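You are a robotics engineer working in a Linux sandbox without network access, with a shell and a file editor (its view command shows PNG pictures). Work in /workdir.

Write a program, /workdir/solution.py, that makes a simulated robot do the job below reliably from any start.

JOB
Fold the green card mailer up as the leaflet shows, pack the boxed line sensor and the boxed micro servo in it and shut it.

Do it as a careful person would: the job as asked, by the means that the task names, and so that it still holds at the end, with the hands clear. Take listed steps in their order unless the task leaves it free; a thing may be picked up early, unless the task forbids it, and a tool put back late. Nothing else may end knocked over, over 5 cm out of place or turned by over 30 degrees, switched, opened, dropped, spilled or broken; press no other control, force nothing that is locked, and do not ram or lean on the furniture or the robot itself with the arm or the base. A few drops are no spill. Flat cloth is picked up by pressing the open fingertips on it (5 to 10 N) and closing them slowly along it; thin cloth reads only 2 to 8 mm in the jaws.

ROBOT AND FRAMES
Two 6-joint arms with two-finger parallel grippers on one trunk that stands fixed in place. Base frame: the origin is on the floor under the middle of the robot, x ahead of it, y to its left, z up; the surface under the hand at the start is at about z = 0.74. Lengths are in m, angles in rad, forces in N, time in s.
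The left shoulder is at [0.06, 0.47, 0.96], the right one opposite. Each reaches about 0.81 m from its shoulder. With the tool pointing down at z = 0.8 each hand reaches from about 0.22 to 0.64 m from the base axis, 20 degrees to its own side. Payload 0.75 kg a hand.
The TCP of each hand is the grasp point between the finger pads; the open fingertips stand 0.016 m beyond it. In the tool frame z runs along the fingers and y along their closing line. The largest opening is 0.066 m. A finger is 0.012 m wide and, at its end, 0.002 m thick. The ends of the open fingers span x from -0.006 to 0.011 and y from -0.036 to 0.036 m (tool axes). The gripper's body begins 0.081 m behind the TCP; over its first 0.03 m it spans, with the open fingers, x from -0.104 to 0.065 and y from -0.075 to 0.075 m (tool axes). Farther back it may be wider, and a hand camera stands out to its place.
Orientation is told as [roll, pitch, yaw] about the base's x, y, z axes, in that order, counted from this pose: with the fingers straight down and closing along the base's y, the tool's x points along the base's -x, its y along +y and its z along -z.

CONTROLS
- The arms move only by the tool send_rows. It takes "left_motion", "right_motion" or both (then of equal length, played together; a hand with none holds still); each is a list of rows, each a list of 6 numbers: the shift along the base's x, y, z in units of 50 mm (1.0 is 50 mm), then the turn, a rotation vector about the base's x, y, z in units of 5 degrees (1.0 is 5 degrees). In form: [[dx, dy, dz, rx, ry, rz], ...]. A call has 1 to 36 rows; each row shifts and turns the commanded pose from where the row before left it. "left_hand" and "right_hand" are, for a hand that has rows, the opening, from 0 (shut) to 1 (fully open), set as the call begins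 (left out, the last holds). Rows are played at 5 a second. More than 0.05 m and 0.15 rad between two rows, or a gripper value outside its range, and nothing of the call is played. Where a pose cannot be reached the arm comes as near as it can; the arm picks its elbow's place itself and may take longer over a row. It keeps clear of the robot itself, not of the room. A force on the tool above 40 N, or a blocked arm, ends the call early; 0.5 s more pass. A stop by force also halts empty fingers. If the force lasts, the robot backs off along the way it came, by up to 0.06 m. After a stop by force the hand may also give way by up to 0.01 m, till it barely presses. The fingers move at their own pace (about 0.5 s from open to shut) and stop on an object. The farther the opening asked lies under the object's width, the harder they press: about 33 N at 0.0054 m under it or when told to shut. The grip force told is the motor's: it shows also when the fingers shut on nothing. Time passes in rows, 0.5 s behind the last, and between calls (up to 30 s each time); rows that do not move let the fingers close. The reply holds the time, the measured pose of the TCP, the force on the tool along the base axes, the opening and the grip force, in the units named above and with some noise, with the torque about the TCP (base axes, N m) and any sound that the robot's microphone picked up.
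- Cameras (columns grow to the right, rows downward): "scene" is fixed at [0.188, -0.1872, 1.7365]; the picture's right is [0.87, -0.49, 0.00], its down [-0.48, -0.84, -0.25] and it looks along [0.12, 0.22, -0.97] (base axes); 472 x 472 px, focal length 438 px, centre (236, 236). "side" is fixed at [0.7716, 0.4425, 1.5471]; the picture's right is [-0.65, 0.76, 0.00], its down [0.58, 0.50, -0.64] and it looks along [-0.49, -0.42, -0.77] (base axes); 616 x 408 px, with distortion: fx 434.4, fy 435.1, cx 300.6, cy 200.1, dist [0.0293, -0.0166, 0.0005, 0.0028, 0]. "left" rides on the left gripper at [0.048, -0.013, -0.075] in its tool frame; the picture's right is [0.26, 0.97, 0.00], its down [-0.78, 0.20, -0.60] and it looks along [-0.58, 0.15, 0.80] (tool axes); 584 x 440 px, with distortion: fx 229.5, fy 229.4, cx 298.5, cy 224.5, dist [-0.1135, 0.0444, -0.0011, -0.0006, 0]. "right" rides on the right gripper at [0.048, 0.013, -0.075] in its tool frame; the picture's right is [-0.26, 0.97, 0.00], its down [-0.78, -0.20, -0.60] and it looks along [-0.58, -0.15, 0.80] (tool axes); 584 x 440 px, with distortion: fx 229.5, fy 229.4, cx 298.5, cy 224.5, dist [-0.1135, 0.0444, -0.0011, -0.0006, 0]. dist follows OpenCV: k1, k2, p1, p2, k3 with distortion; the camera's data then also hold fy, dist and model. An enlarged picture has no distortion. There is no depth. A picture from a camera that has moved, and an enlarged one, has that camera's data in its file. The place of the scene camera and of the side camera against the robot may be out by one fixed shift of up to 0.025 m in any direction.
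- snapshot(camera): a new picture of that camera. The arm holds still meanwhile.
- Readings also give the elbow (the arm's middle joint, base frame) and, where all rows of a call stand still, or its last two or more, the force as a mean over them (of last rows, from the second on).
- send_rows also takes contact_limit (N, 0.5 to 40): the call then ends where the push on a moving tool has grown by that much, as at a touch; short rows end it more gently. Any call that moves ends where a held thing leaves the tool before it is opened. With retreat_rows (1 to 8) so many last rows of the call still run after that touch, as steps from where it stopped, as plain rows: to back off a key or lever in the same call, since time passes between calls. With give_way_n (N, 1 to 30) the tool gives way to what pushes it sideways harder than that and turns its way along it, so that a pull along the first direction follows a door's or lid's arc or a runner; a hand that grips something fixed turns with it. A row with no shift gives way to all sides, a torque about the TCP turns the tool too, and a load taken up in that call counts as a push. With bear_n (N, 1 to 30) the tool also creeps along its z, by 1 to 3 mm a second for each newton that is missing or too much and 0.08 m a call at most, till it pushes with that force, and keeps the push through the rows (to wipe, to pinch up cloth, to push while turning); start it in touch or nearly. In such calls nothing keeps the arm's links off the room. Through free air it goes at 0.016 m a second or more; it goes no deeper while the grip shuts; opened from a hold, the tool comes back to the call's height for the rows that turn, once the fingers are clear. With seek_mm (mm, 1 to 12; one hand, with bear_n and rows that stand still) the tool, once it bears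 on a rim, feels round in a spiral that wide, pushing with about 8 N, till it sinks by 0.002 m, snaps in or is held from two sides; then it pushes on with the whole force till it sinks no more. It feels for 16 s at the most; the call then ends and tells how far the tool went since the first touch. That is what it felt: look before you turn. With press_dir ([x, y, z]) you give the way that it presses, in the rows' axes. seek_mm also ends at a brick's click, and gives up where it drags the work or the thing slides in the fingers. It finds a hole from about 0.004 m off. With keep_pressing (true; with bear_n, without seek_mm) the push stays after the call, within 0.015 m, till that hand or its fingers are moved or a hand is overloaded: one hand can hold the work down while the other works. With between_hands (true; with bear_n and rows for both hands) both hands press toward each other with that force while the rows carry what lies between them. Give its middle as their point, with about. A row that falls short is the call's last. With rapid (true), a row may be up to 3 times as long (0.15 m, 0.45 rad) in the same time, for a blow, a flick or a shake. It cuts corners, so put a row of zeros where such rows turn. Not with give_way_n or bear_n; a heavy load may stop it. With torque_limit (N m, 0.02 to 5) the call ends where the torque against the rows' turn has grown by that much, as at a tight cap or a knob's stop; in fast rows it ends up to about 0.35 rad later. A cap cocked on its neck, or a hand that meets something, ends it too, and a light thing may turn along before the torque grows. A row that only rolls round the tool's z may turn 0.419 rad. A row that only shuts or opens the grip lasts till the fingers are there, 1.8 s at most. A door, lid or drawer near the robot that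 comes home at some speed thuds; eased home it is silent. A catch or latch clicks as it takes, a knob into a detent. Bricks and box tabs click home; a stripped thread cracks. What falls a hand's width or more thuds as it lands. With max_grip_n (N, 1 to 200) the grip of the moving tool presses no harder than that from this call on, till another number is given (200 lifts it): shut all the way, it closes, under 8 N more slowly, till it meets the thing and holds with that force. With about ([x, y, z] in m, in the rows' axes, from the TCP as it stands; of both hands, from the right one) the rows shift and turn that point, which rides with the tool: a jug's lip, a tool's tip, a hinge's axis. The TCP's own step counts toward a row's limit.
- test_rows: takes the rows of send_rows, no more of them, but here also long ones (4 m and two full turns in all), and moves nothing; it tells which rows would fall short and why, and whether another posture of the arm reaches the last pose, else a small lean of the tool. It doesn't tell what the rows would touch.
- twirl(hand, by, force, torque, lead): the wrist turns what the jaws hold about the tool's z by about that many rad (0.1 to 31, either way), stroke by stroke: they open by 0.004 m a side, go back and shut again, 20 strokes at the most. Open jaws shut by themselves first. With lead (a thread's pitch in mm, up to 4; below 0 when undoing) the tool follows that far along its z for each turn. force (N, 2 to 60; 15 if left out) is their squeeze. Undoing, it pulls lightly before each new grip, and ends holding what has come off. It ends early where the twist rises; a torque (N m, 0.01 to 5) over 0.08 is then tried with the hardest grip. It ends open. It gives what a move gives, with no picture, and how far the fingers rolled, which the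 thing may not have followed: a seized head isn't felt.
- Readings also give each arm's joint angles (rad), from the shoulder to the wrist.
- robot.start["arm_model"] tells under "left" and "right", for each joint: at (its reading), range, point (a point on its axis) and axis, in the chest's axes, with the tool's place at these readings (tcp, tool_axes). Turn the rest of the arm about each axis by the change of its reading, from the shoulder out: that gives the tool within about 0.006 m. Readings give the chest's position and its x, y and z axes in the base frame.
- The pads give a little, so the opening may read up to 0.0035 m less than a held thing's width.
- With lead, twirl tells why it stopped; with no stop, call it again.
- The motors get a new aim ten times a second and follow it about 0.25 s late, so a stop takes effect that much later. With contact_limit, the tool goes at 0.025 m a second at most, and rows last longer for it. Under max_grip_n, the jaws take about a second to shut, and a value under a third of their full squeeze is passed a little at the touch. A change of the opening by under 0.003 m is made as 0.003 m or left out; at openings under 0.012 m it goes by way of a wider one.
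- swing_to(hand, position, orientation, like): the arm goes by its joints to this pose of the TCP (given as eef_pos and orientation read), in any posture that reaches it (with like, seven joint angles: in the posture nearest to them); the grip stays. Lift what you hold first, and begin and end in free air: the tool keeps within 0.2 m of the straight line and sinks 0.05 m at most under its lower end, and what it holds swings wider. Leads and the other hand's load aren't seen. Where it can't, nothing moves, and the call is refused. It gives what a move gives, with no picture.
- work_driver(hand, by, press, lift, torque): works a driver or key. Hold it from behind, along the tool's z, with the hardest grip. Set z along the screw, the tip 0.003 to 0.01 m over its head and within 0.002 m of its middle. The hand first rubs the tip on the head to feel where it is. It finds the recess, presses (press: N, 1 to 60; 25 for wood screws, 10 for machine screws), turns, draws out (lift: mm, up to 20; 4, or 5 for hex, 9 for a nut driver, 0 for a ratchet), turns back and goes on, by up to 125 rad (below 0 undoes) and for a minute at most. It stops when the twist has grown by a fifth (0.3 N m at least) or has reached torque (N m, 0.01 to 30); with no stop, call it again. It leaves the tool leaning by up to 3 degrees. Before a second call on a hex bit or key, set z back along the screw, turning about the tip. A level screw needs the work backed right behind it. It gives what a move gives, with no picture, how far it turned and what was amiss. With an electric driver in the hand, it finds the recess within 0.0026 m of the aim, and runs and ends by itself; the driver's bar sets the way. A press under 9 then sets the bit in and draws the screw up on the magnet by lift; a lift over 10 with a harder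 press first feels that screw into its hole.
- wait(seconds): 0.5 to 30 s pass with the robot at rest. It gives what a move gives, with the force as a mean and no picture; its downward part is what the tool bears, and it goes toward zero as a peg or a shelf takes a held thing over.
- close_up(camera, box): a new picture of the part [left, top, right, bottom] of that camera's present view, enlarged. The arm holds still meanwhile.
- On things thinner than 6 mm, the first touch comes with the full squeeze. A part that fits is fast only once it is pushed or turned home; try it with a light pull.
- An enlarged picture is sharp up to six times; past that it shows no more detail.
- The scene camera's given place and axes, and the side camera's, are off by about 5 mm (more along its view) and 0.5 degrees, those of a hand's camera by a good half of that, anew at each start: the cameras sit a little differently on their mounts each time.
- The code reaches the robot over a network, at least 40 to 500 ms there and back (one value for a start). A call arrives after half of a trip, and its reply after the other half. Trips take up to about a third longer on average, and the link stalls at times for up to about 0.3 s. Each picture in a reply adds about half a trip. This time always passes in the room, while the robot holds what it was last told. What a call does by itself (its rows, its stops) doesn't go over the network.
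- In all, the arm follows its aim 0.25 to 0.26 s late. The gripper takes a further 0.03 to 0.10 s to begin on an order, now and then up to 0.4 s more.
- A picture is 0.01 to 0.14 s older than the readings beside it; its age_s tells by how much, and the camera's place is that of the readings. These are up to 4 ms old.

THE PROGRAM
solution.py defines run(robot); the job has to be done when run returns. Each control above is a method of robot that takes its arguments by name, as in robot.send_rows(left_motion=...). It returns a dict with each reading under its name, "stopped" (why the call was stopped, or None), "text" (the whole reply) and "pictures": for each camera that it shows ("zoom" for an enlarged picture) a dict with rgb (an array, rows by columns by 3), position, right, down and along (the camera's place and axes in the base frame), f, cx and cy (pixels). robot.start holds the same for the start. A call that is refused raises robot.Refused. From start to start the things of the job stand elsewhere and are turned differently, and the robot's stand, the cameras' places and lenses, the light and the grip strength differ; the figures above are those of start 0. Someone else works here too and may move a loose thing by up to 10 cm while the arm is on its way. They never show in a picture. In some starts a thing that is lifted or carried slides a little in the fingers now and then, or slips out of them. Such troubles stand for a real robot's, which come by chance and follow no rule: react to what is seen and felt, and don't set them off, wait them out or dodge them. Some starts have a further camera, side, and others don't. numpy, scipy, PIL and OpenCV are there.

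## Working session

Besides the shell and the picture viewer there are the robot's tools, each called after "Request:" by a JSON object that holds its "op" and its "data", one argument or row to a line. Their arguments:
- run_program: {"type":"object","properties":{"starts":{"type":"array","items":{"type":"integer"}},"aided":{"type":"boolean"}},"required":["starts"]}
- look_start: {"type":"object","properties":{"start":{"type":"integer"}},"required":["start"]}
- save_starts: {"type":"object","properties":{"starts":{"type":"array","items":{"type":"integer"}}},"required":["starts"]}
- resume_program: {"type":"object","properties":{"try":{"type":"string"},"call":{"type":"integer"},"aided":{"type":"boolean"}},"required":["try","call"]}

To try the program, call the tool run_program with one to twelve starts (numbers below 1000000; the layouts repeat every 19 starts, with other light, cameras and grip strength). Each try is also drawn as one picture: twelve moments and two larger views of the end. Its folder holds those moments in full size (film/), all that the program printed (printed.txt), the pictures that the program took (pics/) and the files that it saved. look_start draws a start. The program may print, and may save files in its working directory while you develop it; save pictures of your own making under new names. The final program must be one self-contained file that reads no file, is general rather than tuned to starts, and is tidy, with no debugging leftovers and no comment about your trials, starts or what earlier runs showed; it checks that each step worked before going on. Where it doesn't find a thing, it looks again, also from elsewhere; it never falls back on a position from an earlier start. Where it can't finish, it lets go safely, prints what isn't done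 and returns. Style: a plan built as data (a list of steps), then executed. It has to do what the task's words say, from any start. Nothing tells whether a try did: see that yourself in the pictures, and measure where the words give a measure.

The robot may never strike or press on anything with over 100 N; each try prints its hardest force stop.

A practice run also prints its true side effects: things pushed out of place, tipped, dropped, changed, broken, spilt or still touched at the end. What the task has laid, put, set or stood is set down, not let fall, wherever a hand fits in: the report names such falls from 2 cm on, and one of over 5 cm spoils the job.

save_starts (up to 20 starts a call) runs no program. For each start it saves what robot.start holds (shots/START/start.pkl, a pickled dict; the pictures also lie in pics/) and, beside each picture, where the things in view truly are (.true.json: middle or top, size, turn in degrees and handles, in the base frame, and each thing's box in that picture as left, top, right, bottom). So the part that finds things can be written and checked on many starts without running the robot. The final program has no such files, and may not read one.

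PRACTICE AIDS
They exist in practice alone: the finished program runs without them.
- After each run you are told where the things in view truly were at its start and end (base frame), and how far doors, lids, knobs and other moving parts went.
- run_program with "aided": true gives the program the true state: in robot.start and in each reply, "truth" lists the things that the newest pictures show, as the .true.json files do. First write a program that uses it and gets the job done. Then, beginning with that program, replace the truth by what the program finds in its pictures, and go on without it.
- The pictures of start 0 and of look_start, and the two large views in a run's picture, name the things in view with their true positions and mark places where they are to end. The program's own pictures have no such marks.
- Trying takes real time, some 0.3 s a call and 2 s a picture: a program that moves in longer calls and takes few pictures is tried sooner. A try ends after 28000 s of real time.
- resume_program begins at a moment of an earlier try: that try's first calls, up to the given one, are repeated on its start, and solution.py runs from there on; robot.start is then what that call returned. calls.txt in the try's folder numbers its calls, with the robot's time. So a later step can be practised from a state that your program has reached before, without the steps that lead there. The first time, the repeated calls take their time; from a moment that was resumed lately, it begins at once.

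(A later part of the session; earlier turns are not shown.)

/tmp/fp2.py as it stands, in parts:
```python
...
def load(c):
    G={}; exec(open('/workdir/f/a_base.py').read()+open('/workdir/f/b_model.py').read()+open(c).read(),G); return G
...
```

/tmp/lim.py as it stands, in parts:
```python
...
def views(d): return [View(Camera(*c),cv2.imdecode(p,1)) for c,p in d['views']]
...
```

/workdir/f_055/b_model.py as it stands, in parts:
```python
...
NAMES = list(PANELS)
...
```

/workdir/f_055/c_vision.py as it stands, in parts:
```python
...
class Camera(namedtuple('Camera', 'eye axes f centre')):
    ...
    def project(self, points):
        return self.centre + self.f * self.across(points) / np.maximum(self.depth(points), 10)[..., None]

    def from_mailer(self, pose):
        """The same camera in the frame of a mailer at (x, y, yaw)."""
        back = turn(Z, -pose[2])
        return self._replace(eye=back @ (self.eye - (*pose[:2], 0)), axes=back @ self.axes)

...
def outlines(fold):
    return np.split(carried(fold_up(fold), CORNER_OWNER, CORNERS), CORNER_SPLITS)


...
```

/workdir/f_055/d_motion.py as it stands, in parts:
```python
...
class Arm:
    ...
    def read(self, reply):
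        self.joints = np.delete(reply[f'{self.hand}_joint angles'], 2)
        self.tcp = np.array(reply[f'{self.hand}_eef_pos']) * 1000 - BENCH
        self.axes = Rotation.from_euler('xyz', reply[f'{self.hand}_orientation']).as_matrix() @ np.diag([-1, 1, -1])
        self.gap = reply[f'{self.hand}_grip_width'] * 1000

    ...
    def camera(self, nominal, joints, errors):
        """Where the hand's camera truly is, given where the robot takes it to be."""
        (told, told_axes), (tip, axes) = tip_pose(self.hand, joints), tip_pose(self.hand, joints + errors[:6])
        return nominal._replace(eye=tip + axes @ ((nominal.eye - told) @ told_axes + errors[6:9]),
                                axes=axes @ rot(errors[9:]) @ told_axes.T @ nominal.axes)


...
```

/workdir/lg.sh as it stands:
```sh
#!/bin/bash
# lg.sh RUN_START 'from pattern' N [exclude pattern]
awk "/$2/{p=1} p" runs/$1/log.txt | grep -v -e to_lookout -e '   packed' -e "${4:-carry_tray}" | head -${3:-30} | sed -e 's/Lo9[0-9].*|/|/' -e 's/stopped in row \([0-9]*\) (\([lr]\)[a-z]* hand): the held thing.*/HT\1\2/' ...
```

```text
truly, at the end (base frame, m): green card mailer middle [0.395, 0.017, 0.741], turned -94.0 degrees; boxed line sensor middle [0.394, -0.015, 0.751], turned -4.0 degrees; green card mailer inside top [0.399, 0.017, 0.743], turned -94.0 degrees; boxed micro servo middle [0.407, 0.055, 0.751], turned 177.0 degrees; green card mailer left wall top middle [0.4, 0.107, 0.801], turned to 81.0 degrees (shut 90.0, open 0.0); green card mailer left front ear middle [0.369, 0.109, 0.77], turned to 89.5 degrees (shut 90.0, open 0.0); green card mailer left outer wall middle [0.4, 0.11, 0.771], turned to 89.6 degrees (shut 90.0, open 0.0); green card mailer right wall top middle [0.389, -0.073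, 0.801], turned to 81.7 degrees (shut 90.0, open 0.0); green card mailer left inner wall middle [0.4, 0.103, 0.773], turned to 98.2 degrees (shut 90.0, open 0.0); green card mailer left lid wing middle [0.4, 0.097, 0.777], turned to 93.6 degrees (shut 90.0, open 0.0); green card mailer left back ear middle [0.43, 0.105, 0.769], turned to 89.5 degrees (shut 90.0, open 0.0); green card mailer right outer wall middle [0.389, -0.077, 0.771], turned to 89.6 degrees (shut 90.0, open 0.0); green card mailer right front ear middle [0.358, -0.071, 0.77], turned to 89.7 degrees (shut 90.0, open 0.0); green card mailer right inner wall middle [0.389, -0.069, 0.773], turned to 97.5 degrees (shut 90.0, open 0.0); green card mailer right lid wing middle [0.39, -0.064, 0.777], turned to 93.3 degrees (shut 90.0, open 0.0); green card mailer right back ear middle [0.418, -0.075, 0.769], turned to 89.5 degrees (shut 90.0, open 0.0)
truly, parts that move: green card mailer right front ear turns from 90 (shut) to 0 (open) degrees: -0 at the start, -68.2 to 156.5 on the way, 89.7 at the end; green card mailer right outer wall turns from 90 (shut) to 0 (open) degrees: -0 at the start, -1.3 to 90.6 on the way, 89.6 at the end; green card mailer right wall top turns from 90 (shut) to 0 (open) degrees: 0 at the start, -1.1 to 99.1 on the way, 81.7 at the end; green card mailer right inner wall turns from 90 (shut) to 0 (open) degrees: 0 at the start, 0 to 109.3 on the way, 97.5 at the end; green card mailer front wall turns from 90 (shut) to 0 (open) degrees: 0 at the start, 0 to 159.8 on the way, 88.9 at the end; green card mailer right back ear turns from 90 (shut) to 0 (open) degrees: 0 at the start, -65.8 to 152.9 on the way, 89.5 at the end; green card mailer back wall turns from 90 (shut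) to 0 (open) degrees: -0 at the start, -0 to 158.5 on the way, 91.3 at the end; green card mailer right lid wing turns from 90 (shut) to 0 (open) degrees: 0 at the start, 0 to 159.3 on the way, 93.3 at the end
The mailer is folded, packed and shut.
t 888.7 {'square the mailer up': 3}

start 48: the program ran to its end; ended at 885 s after 446 calls; force stops 0; side effects: none; picture: runs/055_start48/film.png
truly, at the start (base frame, m): green card mailer middle [0.299, -0.09, 0.741], turned -98.0 degrees; boxed line sensor middle [0.391, -0.301, 0.748], turned -78.0 degrees; green card mailer inside top [0.303, -0.091, 0.743], turned -98.0 degrees; boxed micro servo middle [0.411, 0.331, 0.748], turned -109.0 degrees; green card mailer right lid wing middle [0.449, -0.215, 0.741], turned to 0.0 degrees (shut 90.0, open 0.0); green card mailer right back ear middle [0.365, -0.214, 0.741], turned to 0.0 degrees (shut 90.0, open 0.0); green card mailer right inner wall middle [0.274, -0.277, 0.741], turned to 0.0 degrees (shut 90.0, open 0.0); green card mailer right wall top middle [0.278, -0.245, 0.741], turned to 0.0 degrees (shut 90.0, open 0.0); green card mailer left inner wall middle [0.324, 0.096, 0.741], turned to 0.0 degrees (shut 90.0, open 0.0); green card mailer right outer wall middle [0.282, -0.212, 0.741], turned to -0.0 degrees (shut 90.0, open 0.0); green card mailer left wall top middle [0.319, 0.064, 0.741], turned to 0.0 degrees (shut 90.0, open 0.0); green card mailer lid middle [0.463, -0.112, 0.741], turned to -0.0 degrees (shut 90.0, open 0.0); green card mailer left outer wall middle [0.315, 0.032, 0.741], turned to -0.0 degrees (shut 90.0, open 0.0); green card mailer tuck flap middle [0.54, -0.123, 0.741], turned to -0.0 degrees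 (shut 90.0, open 0.0); green card mailer back wall middle [0.382, -0.101, 0.741], turned to -0.0 degrees (shut 90.0, open 0.0); green card mailer left back ear middle [0.395, 0.011, 0.741], turned to 0.0 degrees (shut 90.0, open 0.0)
truly, at the end (base frame, m): green card mailer middle [0.385, -0.001, 0.741], turned -87.0 degrees; boxed line sensor middle [0.395, -0.033, 0.751], turned 5.0 degrees; green card mailer inside top [0.389, -0.001, 0.743], turned -87.0 degrees; boxed micro servo middle [0.394, 0.045, 0.751], turned -168.0 degrees; green card mailer left wall top middle [0.381, 0.089, 0.801], turned to 80.1 degrees (shut 90.0, open 0.0); green card mailer right wall top middle [0.389, -0.091, 0.801], turned to 85.4 degrees (shut 90.0, open 0.0); green card mailer left outer wall middle [0.381, 0.092, 0.771], turned to 89.6 degrees (shut 90.0, open 0.0); green card mailer left front ear middle [0.348, 0.088, 0.772], turned to 89.4 degrees (shut 90.0, open 0.0); green card mailer right front ear middle [0.356, -0.092, 0.772], turned to 89.7 degrees (shut 90.0, open 0.0); green card mailer left inner wall middle [0.381, 0.085, 0.773], turned to 99.1 degrees (shut 90.0, open 0.0); green card mailer left lid wing middle [0.382, 0.081, 0.777], turned to 90.2 degrees (shut 90.0, open 0.0); green card mailer right outer wall middle [0.389, -0.094, 0.771], turned to 89.5 degrees (shut 90.0, open 0.0); green card mailer left back ear middle [0.41, 0.09, 0.769], turned to 89.5 degrees (shut 90.0, open 0.0); green card mailer right inner wall middle [0.389, -0.087, 0.772], turned to 93.9 degrees (shut 90.0, open 0.0); green card mailer right lid wing middle [0.389, -0.082, 0.777], turned to 93.2 degrees (shut 90.0, open 0.0); green card mailer right back ear middle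 [0.419, -0.09, 0.769], turned to 89.5 degrees (shut 90.0, open 0.0)
truly, parts that move: green card mailer right lid wing turns from 90 (shut) to 0 (open) degrees: 0 at the start, 0 to 159.9 on the way, 93.2 at the end; green card mailer right back ear turns from 90 (shut) to 0 (open) degrees: 0 at the start, -64.8 to 151.1 on the way, 89.5 at the end; green card mailer right inner wall turns from 90 (shut) to 0 (open) degrees: 0 at the start, 0 to 109.5 on the way, 93.9 at the end; green card mailer right wall top turns from 90 (shut) to 0 (open) degrees: 0 at the start, -1.1 to 98.1 on the way, 85.4 at the end; green card mailer left inner wall turns from 90 (shut) to 0 (open) degrees: 0 at the start, 0 to 109.1 on the way, 99.1 at the end; green card mailer right outer wall turns from 90 (shut) to 0 (open) degrees: -0 at the start, -0.3 to 91.2 on the way, 89.5 at the end; green card mailer left wall top turns from 90 (shut) to 0 (open) degrees: 0 at the start, -0.2 to 97.1 on the way, 80.1 at the end; green card mailer lid turns from 90 (shut) to 0 (open) degrees: -0 at the start, -4.4 to 91.2 on the way, 91.2 at the end
Setback while trying to shut the lid: a pose was out of reach
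The mailer is folded, packed and shut.
t 884.4 {'square the mailer up': 4, 'shut the lid': 2}

start 49: the program ran to its end; ended at 811 s after 401 calls; force stops 0; side effects: none; picture: runs/055_start49/film.png
truly, at the start (base frame, m): green card mailer middle [0.372, -0.067, 0.741], turned -79.0 degrees; boxed line sensor middle [0.516, -0.342, 0.748], turned -113.0 degrees; green card mailer inside top [0.376, -0.066, 0.743], turned -79.0 degrees; boxed micro servo middle [0.484, 0.325, 0.748], turned -67.0 degrees; green card mailer left inner wall middle [0.337, 0.118, 0.741], turned to 0.0 degrees (shut 90.0, open 0.0); green card mailer left wall top middle [0.343, 0.086, 0.741], turned to 0.0 degrees (shut 90.0, open 0.0); green card mailer left back ear middle [0.432, 0.06, 0.741], turned to 0.0 degrees (shut 90.0, open 0.0); green card mailer left outer wall middle [0.349, 0.054, 0.741], turned to -0.0 degrees (shut 90.0, open 0.0); green card mailer left lid wing middle [0.516, 0.066, 0.741], turned to 0.0 degrees (shut 90.0, open 0.0); green card mailer left front ear middle [0.27, 0.03, 0.741], turned to -0.0 degrees (shut 90.0, open 0.0); green card mailer back wall middle [0.455, -0.051, 0.741], turned to -0.0 degrees (shut 90.0, open 0.0); green card mailer right wall top middle [0.402, -0.22, 0.741], turned to 0.0 degrees (shut 90.0, open 0.0); green card mailer right outer wall middle [0.395, -0.188, 0.741], turned to -0.0 degrees (shut 90.0, open 0.0); green card mailer right front ear middle [0.313, -0.194, 0.741], turned to -0.0 degrees (shut 90.0, open 0.0); green card mailer right inner wall middle [0.408, -0.252, 0.741], turned to 0.0 degrees (shut 90.0, open 0.0); green card mailer lid middle [0.535, -0.036, 0.741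], turned to -0.0 degrees (shut 90.0, open 0.0)
truly, at the end (base frame, m): green card mailer middle [0.389, 0.007, 0.741], turned -89.0 degrees; boxed line sensor middle [0.391, -0.025, 0.751], turned 2.0 degrees; green card mailer inside top [0.393, 0.007, 0.743], turned -89.0 degrees; boxed micro servo middle [0.397, 0.043, 0.751], turned -178.0 degrees; green card mailer left wall top middle [0.387, 0.097, 0.801], turned to 82.1 degrees (shut 90.0, open 0.0); green card mailer right wall top middle [0.391, -0.083, 0.801], turned to 85.3 degrees (shut 90.0, open 0.0); green card mailer left front ear middle [0.355, 0.097, 0.771], turned to 89.4 degrees (shut 90.0, open 0.0); green card mailer left outer wall middle [0.387, 0.101, 0.771], turned to 89.6 degrees (shut 90.0, open 0.0); green card mailer right front ear middle [0.358, -0.084, 0.771], turned to 89.5 degrees (shut 90.0, open 0.0); green card mailer right outer wall middle [0.391, -0.086, 0.771], turned to 89.5 degrees (shut 90.0, open 0.0); green card mailer left inner wall middle [0.387, 0.093, 0.772], turned to 97.1 degrees (shut 90.0, open 0.0); green card mailer left lid wing middle [0.388, 0.088, 0.777], turned to 92.4 degrees (shut 90.0, open 0.0); green card mailer right inner wall middle [0.391, -0.079, 0.772], turned to 93.9 degrees (shut 90.0, open 0.0); green card mailer right lid wing middle [0.391, -0.073, 0.777], turned to 94.7 degrees (shut 90.0, open 0.0); green card mailer left back ear middle [0.417, 0.098, 0.769], turned to 89.5 degrees (shut 90.0, open 0.0); green card mailer right back ear middle [0.42, -0.082, 0.769], turned to 89.5 degrees (shut 90.0, open 0.0)
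truly, parts that move: green card mailer left inner wall turns from 90 (shut) to 0 (open) degrees: 0 at the start, 0 to 109.3 on the way, 97.1 at the end; green card mailer left wall top turns from 90 (shut) to 0 (open) degrees: 0 at the start, -0.2 to 97.3 on the way, 82.1 at the end; green card mailer left back ear turns from 90 (shut) to 0 (open) degrees: 0 at the start, -67.8 to 154.6 on the way, 89.5 at the end; green card mailer left outer wall turns from 90 (shut) to 0 (open) degrees: -0 at the start, -0 to 91.1 on the way, 89.6 at the end; green card mailer left lid wing turns from 90 (shut) to 0 (open) degrees: 0 at the start, -19.9 to 159.4 on the way, 92.4 at the end; green card mailer left front ear turns from 90 (shut) to 0 (open) degrees: -0 at the start, -59.8 to 157.4 on the way, 89.4 at the end; green card mailer back wall turns from 90 (shut) to 0 (open) degrees: -0 at the start, -0.1 to 159.5 on the way, 91.3 at the end; green card mailer right wall top turns from 90 (shut) to 0 (open) degrees: 0 at the start, -1.1 to 98.6 on the way, 85.3 at the end
The mailer is folded, packed and shut.
t 810.6 {'square the mailer up': 3}
```

```bash
cd /workdir; for s in 40 44 45; do echo == $s; ./lg.sh 055_start$s 'STEP crease the tuck' 60 "carry_tray\|hold_ledge\|crease_tuck" | head -17 | cut -c1-150; done
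```

```text
== 40
STEP crease the tuck flap 0
900.4 SURVEY [390.0 6.7 0.7] q0.78 F86 B92 tk125 | dpose[-1.0 3.7 0.7] 
STEP shut the lid 0
  906 shut_lid:1464 l[46 12 251]e[1 2 -4]F[-4 5 -2]g61 r[-1 -112 112]e[-1 -2 -3]F[-2 -2 2]g0 M[391 3 0] F86 B90 tk38 
  915 shut_lid:1466 l[38 4 152]e[4 4 -1]F[0 -0 1]g61 M[391 3 0] F86 B90 tk38 
  916 shut_lid:1468 l[33 4 141]e[2 4 -4]F[0 -1 2]g40 M[390 3 0] F86 B90 lid3 tk38 
  919 shut_lid:1473 l[-18 1 82]e[4 1 7]F[-3 3 11]g41 M[385 -1 4] F86 B91 lid57 tk12 Rw98 
  920 shut_lid:1475 l[-23 0 72]e[-0 -0 5]F[-3 3 10]g42 M[385 -1 4] F86 B91 lid68 tk-5 Rt90 Ri91 Rw110 
  922 shut_lid:1476 l[-29 1 86]e[9 1 9]F[4 -3 3]g41 M[385 -1 4] F86 B91 lid66 tk-44 Rt91 Ri89 Rw102 
  925 shut_lid:1477 l[-40 0 65]e[7 0 1]F[2 -2 8]g41 M[386 -1 4] F86 B91 lid89 tk-82 Rt92 Ri88 HT4l
  938 shut_lid:1478 M[385 -1 4] F86 B91 lid90 tk-82 Rt92 Ri88 
  940 shut_lid:1479 l[-50 40 128]e[-0 -0 -2]F[2 -4 -1]g40 M[386 0 3] F86 B91 lid55 tk-48 Rt92 Ri88 
  943 shut_lid:1480 r[1 -128 113]e[1 2 -2]F[1 2 -2]g0 M[386 -1 3] F86 B91 lid55 tk-48 Rt92 Ri88 
946.5 SURVEY [385.0 3.0 3.4] q0.83 F86 B92 lid54 tk121 | dpose[-1.0 4.0 0.4] Rt:92/84 Ri:88/95
STEP shut the lid 1
  953 shut_lid:1464 l[44 10 252]e[-1 -1 -3]F[-4 5 -2]g61 r[-1 -110 111]e[-1 -1 -4]F[-2 -3 2]g0 M[386 -1 3] F86 B91 lid55 tk-48 
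  963 shut_lid:1466 l[-12 5 76]e[7 6 0]F[-4 3 2]g61 M[377 1 7] F86 B91 lid83 tk-40 
== 44
STEP crease the tuck flap 0
777.5 SURVEY [396.1 -1.8 -0.5] q0.82 F87 B90 tk125 | dpose[-1.9 -1.8 -0.5] 
STEP shut the lid 0
  782 shut_lid:1464 r[43 -11 254]e[-2 -1 -1]F[-4 -5 -1]g61 l[-2 111 111]e[-2 1 -4]F[-2 0 2]g0 M[398 0 0] F86 B90 tk41 
  790 shut_lid:1466 r[35 -4 149]e[1 -4 -4]F[-3 -3 -0]g61 M[398 0 0] F86 B90 tk41 
  791 shut_lid:1468 r[35 -5 142]e[2 -5 -4]F[0 -0 1]g40 M[398 0 0] F86 B90 tk41 
  794 shut_lid:1473 r[-11 -2 92]e[10 -2 17]F[-5 -7 19]g42 M[390 4 -5] F86 B91 lid41 tk40 
  795 shut_lid:1475 r[-12 -1 88]e[10 -1 21]F[-6 -10 21]g43 M[391 5 -5] F86 B91 lid44 tk39 
  797 shut_lid:1476 r[-30 2 95]e[8 2 18]F[1 -1 6]g39 M[390 0 1] F86 B91 lid56 tk-29 Lt90 Li91 Lw108 
  799 shut_lid:1477 r[-36 3 84]e[11 2 21]F[-4 -10 24]g39 M[390 0 1] F86 B91 lid70 tk-62 Lt91 Li90 Lw151 
  811 shut_lid:1478 M[390 1 1] F86 B91 lid71 tk-63 Lt91 Li89 Lw157 
  814 shut_lid:1479 r[-50 -39 129]e[0 1 -1]F[3 4 -1]g41 M[389 -1 0] F86 B91 lid48 tk-29 Lt91 Li88 Lw98 
  816 shut_lid:1480 l[3 129 115]e[3 -1 -0]F[2 -2 -3]g0 M[389 -1 0] F86 B91 lid48 tk-29 Lt91 Li88 
819.5 SURVEY [386.5 -2.1 -0.4] q0.92 F87 B92 lid41 tk125 | dpose[-2.5 -1.1 -0.4] Lt:91/84 Li:88/95
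STEP shut the lid 1
  824 shut_lid:1464 r[44 -12 253]e[-1 -2 -2]F[-2 -3 -1]g62 l[1 111 114]e[1 1 -1]F[-2 1 2]g0 M[389 -1 0] F86 B91 lid42 tk-29 
  833 shut_lid:1466 r[-6 -5 96]e[8 -5 -2]F[-3 -3 2]g62 M[382 -3 -4] F86 B91 lid69 tk-23 
== 45
STEP crease the tuck flap 0
856.2 SURVEY [401.1 17.3 -2.1] q0.67 F86 B92 lid-3 tk37 | dpose[-1.9 1.3 -0.1] 
875.7 SURVEY [378.4 2.7 0.8] q0.71 F86 B92 lid-3 tk124 | dpose[-2.6 1.7 0.8] 
STEP shut the lid 0
  882 shut_lid:1464 l[43 11 252]e[-2 1 -3]F[-4 5 -1]g61 r[-2 -111 111]e[-2 -1 -4]F[-2 -2 2]g0 M[381 1 0] F86 B91 
  891 shut_lid:1466 l[39 6 149]e[1 6 -6]F[-3 3 0]g61 M[381 3 0] F86 B91 
  892 shut_lid:1468 l[33 1 141]e[-0 1 -5]F[1 -0 1]g40 M[381 3 0] F86 B91 
  896 shut_lid:1473 l[-11 4 87]e[11 4 12]F[-5 10 16]g40 M[375 0 5] F86 B91 lid46 tk32 
  897 shut_lid:1475 l[-14 2 80]e[8 3 13]F[-6 7 15]g42 M[376 -1 4] F86 B91 lid52 tk27 
  901 shut_lid:1476 l[-36 -4 85]e[2 -4 8]F[1 -2 4]g40 M[366 5 1] F86 B91 lid62 tk-40 HT5l
  903 shut_lid:1477 l[-44 -5 73]e[3 -5 9]F[-2 2 16]g44 M[365 4 1]/1 F86 B91 lid78 tk-72 
  916 shut_lid:1478 M[366 4 1] F86 B91 lid80 tk-74 
  921 shut_lid:1479 l[-49 39 129]e[1 -1 -1]F[2 -3 -1]g40 M[356 22 -2] F86 B91 lid48 tk-42 HT5l
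  923 shut_lid:1480 r[1 -132 115]e[1 -2 0]F[2 2 -2]g0 M[356 22 -2] F86 B91 lid48 tk-42 
927.3 SURVEY [353.1 23.0 -1.6] q0.90 F86 B92 lid47 tk122 | dpose[-2.9 1.0 0.4] tk:-42/122
945.4 SURVEY [442.7 -24.9 -9.1] q0.85 F85 B92 lid45 tk125 | dpose[-1.3 2.1 -0.1] tk:-36/125
963.9 SURVEY [500.0 -10.4 -5.1] q0.78 F85 B92 lid41 tk121 | dpose[-2.0 2.6 0.9] tk:-34/121
```

```bash
cd /workdir; cat /tmp/ov.py; sed -n '/^class Tracker/,/^def sight_blank/p' f/c_vision.py; sed -n '1,/^class Tracker/p' f/c_vision.py
```

```text
import sys; A=sys.argv[1:]; sys.argv=sys.argv[:1]; exec(open('/tmp/lim.py').read())
d=pickle.load(open(A[0],'rb')); vs=views(d); q,t=fit(d,vs,d['pose'],d['fold']); print(q,t.pose,{k:round(v) for k,v in t.fold.items()})
ims=[]
for v,(c,p) in zip(vs,d['views']):
    im=cv2.imdecode(p,1)[...,::-1].copy(); cam=v.camera.from_mailer(t.pose); P=cam.project(np.vstack(outlines(t.fold))); lo=P.min(0)-15; hi=P.max(0)+15; s=600/max(hi-lo)
    im=cv2.warpAffine(im,np.array([[s,0,-s*(lo[0]-.5)],[0,s,-s*(lo[1]-.5)]]),(600,600),flags=cv2.INTER_CUBIC)
    for n,o in zip(NAMES,outlines(t.fold)):
        if n in('lid','front','left outer','right outer','back'): cv2.polylines(im,[np.int32((cam.project(o)-lo)*s)],True,(0,0,255) if n=='lid' else (255,0,0),1)
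    ims.append(im)
cv2.imwrite('/tmp/m.png',np.hstack(ims))
class Tracker:
    """Fits the hinged model of the mailer to a set of views."""
    RANGES = {'front': (-4, 110), 'back': (-4, 110), 'lid': (-12, 100), 'tuck': (-8, 125), 'outer': (-4, 100),
              'top': (-4, 100), 'inner': (-4, 112), 'ear': (-48, 112), 'wing': (-16, 112)}
    EDGE_WORTH = 20

    def __init__(self, views, pose, fold, limits=()):
        self.views, self.pose = views, np.array(pose, float)
        self.limits = {**{crease: self.RANGES[crease.split()[-1]] for crease in CREASES}, **dict(limits)}
        self.fold = self.within_limits(fold)

    def within_limits(self, fold):
        return {crease: float(np.clip(angle, *self.limits[crease])) for crease, angle in fold.items()}

    def open_to_view(self, panels):
        """Those of the panels that are not shut in a side wall."""
        hidden = [f'{side} {end} ear' for side in HANDS for end in ('front', 'back') if side_rolled(self.fold, side)]
        return [index for index in panels if NAMES[index] not in hidden]

    def overlap(self, pose, polygons):
        return sum(view.overlap(pose, polygons) for view in self.views)

    def edges(self, fold, reach, panels=range(len(NAMES))):
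        placed, panels = fold_up(fold), self.open_to_view(panels)
        return [view.edges(view.camera.from_mailer(self.pose), placed, reach, panels) for view in self.views]

    def search(self):
        """Try the whole reach of the arms."""
        grid = [(x, y, yaw) for x in range(250, 520, 30) for y in range(-210, 240, 30) for yaw in range(-48, 49, 16)]
        self.pose = max(grid, key=partial(self.overlap, polygons=outlines(self.fold)))
        self.slide(16)

    def slide(self, step=6):
        self.pose = climb(partial(self.overlap, polygons=outlines(self.fold)), self.pose, (step, step, step / 2), 2)

    def scan(self, crease, by_edges, inertia=0.6):
        """Try one crease through its whole range."""
        family = hanging_on(crease)

        def score(angle):
            fold = {**self.fold, crease: angle}
            value = self.overlap(self.pose, outlines(fold)) - inertia * abs(angle - self.fold[crease])
            if by_edges:
                value += self.EDGE_WORTH * sum(edges.verdict.sum() for edges in self.edges(fold, 1.8, family))
            return value

        angles = np.arange(*self.limits[crease], 4.0)
        if crease.endswith('ear'):
            angles = angles[abs(angles) > 10]  # in line with its wall, an ear mimics the edge of the side flap
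        self.fold[crease] = max([self.fold[crease], *angles], key=score)

    def refine(self, reaches, creases=CREASES):
        play = {name: min(np.ptp(self.limits[name]) / 6, 1.5 if name.endswith('top') else 6) for name in creases}
        creases = [name for name in creases if play[name] > 0]
        spread = np.array([10, 10, 4] + [play[name] for name in creases])
        for reach in reaches:
            found = self.edges(self.fold, reach)

            def moved(x):
                return self.pose + x[:3], {**self.fold, **{name: self.fold[name] + d for name, d in zip(creases, x[3:])}}

            def misfit(x):
                pose, fold = moved(x)
                placed = fold_up(fold)
                return np.concatenate([edges.misfit(view.camera.from_mailer(pose), placed)
                                       for view, edges in zip(self.views, found)]) / 1.5

            self.pose, fold = moved(least_squares(misfit, spread, [reach / 5] * 2)[0])
            self.fold = self.within_limits(fold)

    def tally(self):
        """For each panel, at how many rim points an edge shows, and at how many it plainly does not."""
        found = self.edges(self.fold, 1.8)
        owner, verdict = (np.concatenate([getattr(edges, part) for edges in found]) for part in ('owner', 'verdict'))
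        return (np.bincount(owner[verdict == sign], minlength=len(NAMES)) for sign in (1, -1))

    def quality(self):
        hits, misses = self.tally()
        return hits.sum() / (hits.sum() + misses.sum() + 10)

    def lock_on(self):
        """Refine from up to three starting places, as the rim can catch on the wrong edges."""
        pose, fold, trials = self.pose, self.fold, []
        for shift in (0, -7, 7):
            self.pose, self.fold = pose + (shift, 0, 0), fold
            self.refine((8, 5, 3))
            trials.append((self.quality(), self.pose, self.fold))
            if trials[-1][0] > 0.8:
                break
        _, self.pose, self.fold = max(trials, key=lambda trial: trial[0])

    def fit(self, changed=()):
        """Fit pose and creases; those named may have changed by any amount. Returns the share of the rim that fits."""
        self.slide()
        for _ in range(2):
            for crease in changed:
                self.scan(crease, by_edges=False)
            self.slide(3)
        self.lock_on()
        for again in range(2):
            hits, misses = self.tally()
            doubtful = [name for name, hit, miss in zip(CREASES, hits[1:], misses[1:])
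                        if miss > 0.5 * hit + 2 or (name in changed and not again)]
            for crease in doubtful:
                self.scan(crease, True, 0.6 if crease in changed else 4)
            self.refine((4, 2.5) if doubtful else (2.5,))
            if not doubtful:
                break
        return self.quality()


def sight_blank(view, pose, spread):
# ---------------------------------------------------------------------------------------------------- seeing

class Camera(namedtuple('Camera', 'eye axes f centre')):
    """A pinhole camera; the columns of axes are the picture's right, its down and the line of sight."""

    @classmethod
    def of(cls, picture):
        return cls(np.array(picture['position']) * 1000 - BENCH,
                   np.column_stack([picture['right'], picture['down'], picture['along']]),
                   picture['f'], np.array([picture['cx'], picture['cy']]))

    def depth(self, points):
        return (points - self.eye) @ self.axes[:, 2]

    def range(self):
        """Roughly how far away the bench is in the middle of the picture."""
        return self.eye[2] / max(-self.axes[2, 2], 0.7)

    def across(self, points):
        return (points - self.eye) @ self.axes[:, :2]

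    def project(self, points):
        return self.centre + self.f * self.across(points) / np.maximum(self.depth(points), 10)[..., None]

    def from_mailer(self, pose):
        """The same camera in the frame of a mailer at (x, y, yaw)."""
        back = turn(Z, -pose[2])
        return self._replace(eye=back @ (self.eye - (*pose[:2], 0)), axes=back @ self.axes)

    def nudged(self, change, pivot):
        """The camera turned by change[3:] (rad) about a pivot and shifted by change[:3]."""
        turned = rot(change[3:])
        return self._replace(eye=pivot + turned @ (self.eye - pivot) + change[:3], axes=turned @ self.axes)


class View:
    """A picture sorted into green card, things that are surely not the card, and the rest."""
    SHRINK = 3

    def __init__(self, camera, rgb):
        self.camera = camera
        self.rgb = cv2.GaussianBlur(rgb.astype(np.float32), (0, 0), 0.8)
        red, green, blue = cv2.split(self.rgb)
        card = (green > 1.1 * red + 4) & (green > 1.1 * blue + 3)
        clear = (red > 95) & (red > 0.97 * green)
        vote = card.astype(np.float32) - clear
        self.layers = cv2.merge([(red - green) / (red + green + 30), vote])
        self.votes = cv2.resize(vote, None, fx=1 / self.SHRINK, fy=1 / self.SHRINK, interpolation=cv2.INTER_AREA)

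    def cover(self, camera, polygons):
        """A mask, in the size of votes, of what these polygons hide."""
        mask = np.zeros(self.votes.shape, np.uint8)
        for polygon in polygons:
            pixels = (camera.project(polygon) / self.SHRINK - 0.5).clip(-2000, 2000)
            cv2.fillPoly(mask, [np.int32(pixels * 16)], 1, shift=4)
        return mask

    def overlap(self, pose, polygons):
        """The area (mm2) of card less that of other things within the mailer's silhouette."""
        cell = self.SHRINK * self.camera.range() / self.camera.f
        return float(np.vdot(self.votes, self.cover(self.camera.from_mailer(pose), polygons))) * cell ** 2

    def edges(self, camera, placed, reach, panels=range(len(NAMES))):
        """Look for the rim of the panels within reach (mm) of where it should show."""
        chosen = np.isin(RIM.owner, panels)
        owner, local, along, out, cut = (column[chosen] for column in RIM)
        place = carried(placed, owner, local)
        along, out = (np.einsum('nij,nj->ni', placed[0][owner], way) for way in (along, out))
        face, sight = placed[0][owner][:, :, 2], camera.eye - place
        across = np.cross(along, sight)
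        across *= (np.sign((across * out).sum(1)) / np.linalg.norm(across, axis=1))[:, None]
        layer = HALF_CARD * np.sign(np.where(cut, (face * sight).sum(1), (face * across).sum(1)))
        place, local = place + layer[:, None] * face, local + np.outer(layer, Z)
        before = card_on_rays(placed, camera.eye, place)
        before[owner, np.arange(len(owner))] = np.nan
        beyond, within = (np.isfinite(card_on_rays(placed, camera.eye, place + step * across)).any(0) for step in (2, -3))
        shows_cut = cut & ((out * sight).sum(1) > 0.35 * np.linalg.norm(sight, axis=1))
        shows_cut &= panel_at(local + 5 * RIM.out[chosen]) < 0
        pixel, scale = camera.project(place), camera.f / np.maximum(camera.depth(place), 10)
        usable = ~(before > 3).any(0) & within & (shows_cut | ~beyond) & (camera.depth(place) > 30)
        usable &= ((pixel > 3) & (pixel < np.array(self.rgb.shape[1::-1]) - 3)).all(1)
        if not usable.any():
            return Edges(owner[:0], local[:0], pixel[:0], scale[:0], owner[:0])
        owner, local, place, along, across, pixel, scale = (
            column[usable] for column in (owner, local, place, along, across, pixel, scale))
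        normal = (camera.project(place + 0.1 * along) - pixel)[:, ::-1] * (1, -1)
        normal *= (np.sign((normal * (camera.project(place + across) - pixel)).sum(1))
                   / (np.linalg.norm(normal, axis=1) + 1e-9))[:, None]
        shift, verdict = self.steps(pixel, normal, reach * scale + 0.5)
        return Edges(owner, local, normal / scale[:, None], ((pixel * normal).sum(1) + shift) / scale, verdict)

    def steps(self, pixel, normal, reach):
        """Along each normal, the step from green to another colour: its offset, and 1, -1 (none) or 0 (can't tell)."""
        half = int(min(reach.max(), 40)) + 4
        offsets = np.arange(-half, half + 1)
        line = np.float32(pixel[:, None] + offsets[:, None] * normal[:, None] - 0.5)
        warmth, vote = cv2.split(cv2.remap(self.layers, line, None, cv2.INTER_LINEAR, borderMode=cv2.BORDER_REPLICATE))
        rise = warmth[:, 2:] - warmth[:, :-2]
        distance = np.abs(offsets[3:-3]) / reach[:, None]
        peak = (rise[:, 2:-2] >= rise[:, 1:-3]) & (rise[:, 2:-2] >= rise[:, 3:-1]) & (rise[:, 2:-2] > 0.045)
        merit = np.where(peak & (vote[:, :-6] > 0.5) & (distance <= 1), rise[:, 2:-2] * (1 - distance / 2), 0)
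        rows, best = np.arange(len(pixel)), merit.argmax(1) + 2
        a, b, c = (rise[rows, best + k] for k in (-1, 0, 1))
        shift = offsets[best + 1] + (0.5 * (a - c) / np.minimum(a - 2 * b + c, -1e-4)).clip(-1, 1)
        plain = np.abs(vote[:, half - 3:half + 4]).mean(1) > 0.7
        return shift, np.where(merit.max(1) > 0, 1, -plain.astype(int))


class Edges(namedtuple('Edges', 'owner local normal found verdict')):
    """Rim points with the picture lines on which they were found."""

    def misfit(self, camera, placed):
        """How far (mm) the points that were found lie from their lines."""
        off = (camera.project(carried(placed, self.owner, self.local)) * self.normal).sum(1) - self.found
        return off[self.verdict > 0]


def side_rolled(fold, side):
    return fold[f'{side} outer'] > 75 and fold[f'{side} top'] + fold[f'{side} inner'] > 155


def outlines(fold):
    return np.split(carried(fold_up(fold), CORNER_OWNER, CORNERS), CORNER_SPLITS)


class Tracker:
```

```bash
cd /workdir; cat /tmp/lim.py; sed -i "s/if n in('lid','front','left outer','right outer','back')/if n in('lid','tuck','front','left outer','right outer','back')/" /tmp/ov.py; cat > /tmp/ov2.py <<'EOF'
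import sys; A=sys.argv[1:]; sys.argv=sys.argv[:1]; exec(open('/tmp/lim.py').read())
rows=[]
for f in A:
  d=pickle.load(open(f,'rb')); vs=views(d); fold={**d['fold'],**d['true']['fold']}; pose=d['pose']
  ims=[]
  for v,(c,p) in zip(vs,d['views']):
    im=cv2.imdecode(p,1)[...,::-1].copy(); cam=v.camera.from_mailer(pose); P=cam.project(np.vstack(outlines(fold))); lo=P.min(0)-15; hi=P.max(0)+15; s=420/max(hi-lo)
    im=cv2.warpAffine(im,np.array([[s,0,-s*(lo[0]-.5)],[0,s,-s*(lo[1]-.5)]]),(420,420),flags=cv2.INTER_CUBIC)
    for n,o in zip(NAMES,outlines(fold)):
        if n in('tuck',): cv2.polylines(im,[np.int32((cam.project(o)-lo)*s)],True,(0,0,255),1)
    ims.append(im)
  rows.append(np.hstack(ims))
cv2.imwrite('/tmp/m.png',np.vstack(rows))
EOF
python3 /tmp/ov2.py runs/055_start40/survey_0900.4.pkl runs/055_start45/survey_0856.2.pkl
```

```text
import sys,glob,pickle,numpy as np,cv2
src=''.join(open(f'/workdir/f/{n}.py').read() for n in('a_base','b_model','c_vision','d_motion','e_job'))
exec(src)
def views(d): return [View(Camera(*c),cv2.imdecode(p,1)) for c,p in d['views']]
def fit(d,vs,pose,fold):
    j=Job.__new__(Job); j.clicks={'left':2,'right':2}
    outcomes=d['outcomes']; guesses=[{**fold,**o} for o in outcomes]+[fold]; changed=[c for c in CREASES if any(c in o for o in outcomes)]
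    fits=[]
    for f in guesses:
        t=Tracker(vs,pose,f,j.limits()); fits.append((t.fit(changed),t))
        if fits[-1][0]>.85: break
    return max(fits,key=lambda f:f[0])
for run in sys.argv[1:]:
    fold=None
    for f in sorted(glob.glob(f'/workdir/runs/{run}/survey_*.pkl')):
        d=pickle.load(open(f,'rb')); T=d['true']['fold']
        if min(T.get(s+' top',0)+T.get(s+' inner',0) for s in HANDS)<165 and fold is None: continue
        q,t=fit(d,views(d),d['before']['pose'] if np.abs(d['before']['pose']-d['pose']).max()<12 else d['pose'],fold or d['before']['fold']); fold=t.fold
        print(run,f[-10:-4],f'q{q:.2f}',np.round(t.pose-d['true']['pose'],1),'old',np.round(d['pose']-d['true']['pose'],1),' '.join(f"{k[:6]} {T.get(k,np.nan):.0f}/{t.fold[k]:.0f}" for k in('front','back','lid','tuck','left wing','right wing')))
```

View /tmp/m.png

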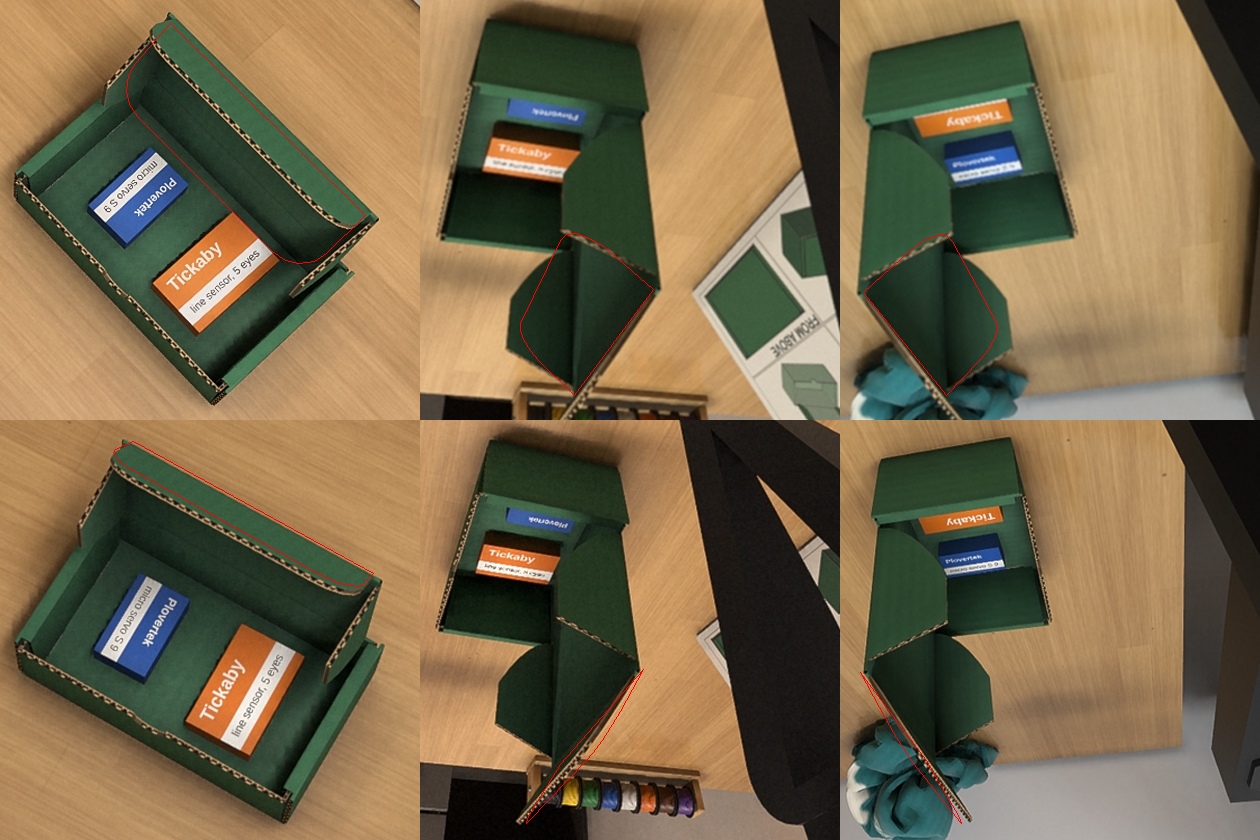

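```bash
cd /workdir; ./lg.sh 055_start48 'STEP shut the lid' 9 | cut -c1-260; for s in 38 39 40 41 42 43 44 45 46 47 48 49; do echo -n "$s q: "; grep SURVEY runs/055_start$s/log.txt | grep -o ' q0\.[0-9]*' | sort | head -3 | tr -d '\n'; echo -n "  "; grep -h "shut_lid:146[68]\|shut_lid:1475" runs/055_start$s/log.txt | head -3 | sed -e 's/.*\]e\(\[[^]]*\]\)F\(\[[^]]*\]\).*B[0-9]* /\1/' -e 's/ [LR][tiw][0-9]*//g' -e 's/stopped.*//'| tr '\n' '|'; echo; done; grep -B12 -A3 "PRINT Setback while trying to crease the front" runs/055_start40/log.txt | cut -c1-200
```

```text
STEP shut the lid 0
  776 shut_lid:1464 l[43 10 252]e[-2 -0 -3]F[-4 4 -1]g61 r[0 -111 110]e[0 -1 -5]F[-2 -1 2]g0 M[392 -2 -3] F86 B91 tk40 
  778 hold_ledge:1415 l[32 1 161]e[-1 1 2]F[0 -0 1]g61 r[-0 -90 81]e[-0 -0 -2]F[-2 -2 2]g0 M[392 -2 -3] F86 B91 tk40 
  780 hold_ledge:1416 r[-1 -90 75]e[-1 -0 0]F[-2 -2 2]g0 M[392 -2 -3] F86 B91 tk40 
  782 hold_ledge:1417 r[5 -88 68]e[5 1 1]F[0 -2 13]g0 M[392 -2 -3] F86 B91 tk40 
  784 shut_lid:1466 l[37 3 147]e[2 3 -7]F[-4 2 0]g61 M[392 -2 -3] F86 B91 tk40 
  785 shut_lid:1468 l[32 1 139]e[-0 1 -6]F[2 -1 2]g40 M[392 -2 -3] F86 B91 tk40 
  788 shut_lid:1473 l[-7 6 87]e[15 5 12]F[-3 6 16]g42 M[384 -4 1] F86 B91 lid43 tk44 
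  789 shut_lid:1475 l[-7 5 85]e[15 5 18]F[-6 11 20]g42 M[384 -4 1] F86 B91 lid45 tk45 
38 q:  q0.76 q0.80 q0.82  [-1 1 5]lid12 tk98 |[0 0 4]lid7 tk118 |[-5 -2 1]lid73 tk116 |
39 q:  q0.80 q0.81 q0.81  [4 0 5]lid11 tk100 |[0 -1 1]lid4 tk121 |[-5 -3 -0]lid76 tk114 |
40 q:  q0.00 q0.74 q0.78  [4 4 -1]tk38 |[2 4 -4]lid3 tk38 |[-0 -0 5]lid68 tk-5 |
41 q:  q0.84 q0.84 q0.86  [2 -1 5]lid8 tk100 |[-2 -1 1]lid5 tk120 |[-5 -3 1]lid74 tk117 |
42 q:  q0.88 q0.89 q0.90  [3 -1 6]lid10 tk99 |[1 -1 5]lid7 tk117 |[-7 -5 1]lid74 tk115 |
43 q:  q0.84 q0.85 q0.86  [6 -1 6]lid7 tk99 |[4 -1 5]lid5 tk117 |[-5 -4 0]lid74 tk115 |
44 q:  q0.00 q0.82 q0.82  [1 -4 -4]tk41 |[2 -5 -4]tk41 |[10 -1 21]lid44 tk39 |
45 q:  q0.00 q0.67 q0.71  [1 6 -6]|[-0 1 -5]|[8 3 13]lid52 tk27 |
46 q:  q0.75 q0.75 q0.78  [2 -0 7]lid8 tk93 |[-1 0 6]lid7 tk116 |[-7 3 0]lid74 tk112 |
47 q:  q0.88 q0.88 q0.89  [4 -0 7]lid10 tk98 |[3 -0 4]lid4 tk121 |[-2 -2 -0]lid74 tk123 |
48 q:  q0.75 q0.75 q0.75  [2 3 -7]tk40 |[-0 1 -6]tk40 |[15 5 18]lid45 tk45 |
49 q:  q0.85 q0.86 q0.87  [4 0 7]lid8 tk97 |[4 1 7]lid6 tk119 |[-3 -3 -0]lid74 tk120 |
  150 raise_wing:1048 l[175 105 19]e[-2 1 -1]F[-2 1 2]g66 r[175 -43 12]e[1 2 2]F[-0 -0 1]g0 M[345 4 4]  
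  153 raise_wing:1049 l[175 105 11]e[-2 2 -2]F[-4 2 1]g66 r[173 -45 7]e[-1 -0 2]F[8 6 22]g0 M[344 3 4]  
  155 raise_wing:1051 l[172 96 9]e[-4 -5 -4]F[-8 23 6]g66 r[173 -46 7]e[-1 -1 2]F[8 -4 26]g0 M[344 2 4] Lw7 
  158 raise_wing:1053 l[177 48 50]e[1 6 -4]F[-6 6 0]g66 r[173 -46 7]e[-1 -1 2]F[3 3 23]g0 M[343 2 4] Lw93 
  162 raise_wing:1055 l[131 181 109]e[1 1 -1]F[3 -1 -1]g66 r[150 -93 86]e[1 -3 -4]F[3 4 -2]g0 M[344 2 4] Lw46 
  165 to_lookout:799 l[19 301 212]e[3 -1 2]F[3 -3 -1]g66 r[-34 -318 209]e[1 -2 -1]F[3 2 -0]g66 M[344 2 4] Lw46 
165.2 SURVEY [342.6 5.9 4.7] q0.97 Li3 Lw47 Ri3 | dpose[-1.4 3.9 0.7] 
STEP crease the front and back walls 0
  176 crease_walls:1078 l[180 148 83]e[0 1 -1]F[-4 1 0]g27 r[-80 -5 43]e[-4 -5 -2]F[-2 -3 2]g0 M[344 2 4]  
  178 crease_walls:1079 l[178 129 47]e[-2 -1 -1]F[-4 3 2]g27 r[-79 -3 13]e[-2 -3 -1]F[-1 -2 2]g0 M[344 2 4]  
  181 crease_walls:1080 l[181 103 21]e[1 1 -0]F[-4 2 2]g27 r[-76 2 7]e[0 2 2]F[-6 -11 33]g0 M[344 4 4]  
  182 crease_walls:1081 l[182 102 21]e[0 -0 0]F[0 -0 0]g2 M[345 4 4]  stopped in row 1 (right hand): the force on the tool passed its limit at 40 N (the readings are from after the stop); the commande
PRINT Setback while trying to crease the front and back walls: stopped in row 1 (right hand): the force on the tool passed its limit at 40 N (the readings are from after the stop); the commanded pose 
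  183 withdraw:958 l[181 102 21]e[-0 -0 0]F[-2 1 1]g30 r[-75 1 8]e[0 -0 -0]F[1 1 1]g8 M[344 4 4]  
  187 withdraw:959 l[115 184 169]e[2 -1 -1]F[4 -1 -0]g30 r[-93 -198 169]e[-1 1 -1]F[2 3 -1]g8 M[344 3 4]  
  197 to_lookout:799 l[18 303 211]e[0 -1 1]F[3 -1 1]g66 r[-38 -315 206]e[-4 -1 -4]F[-3 -1 -2]g66 M[344 3 4]  
```

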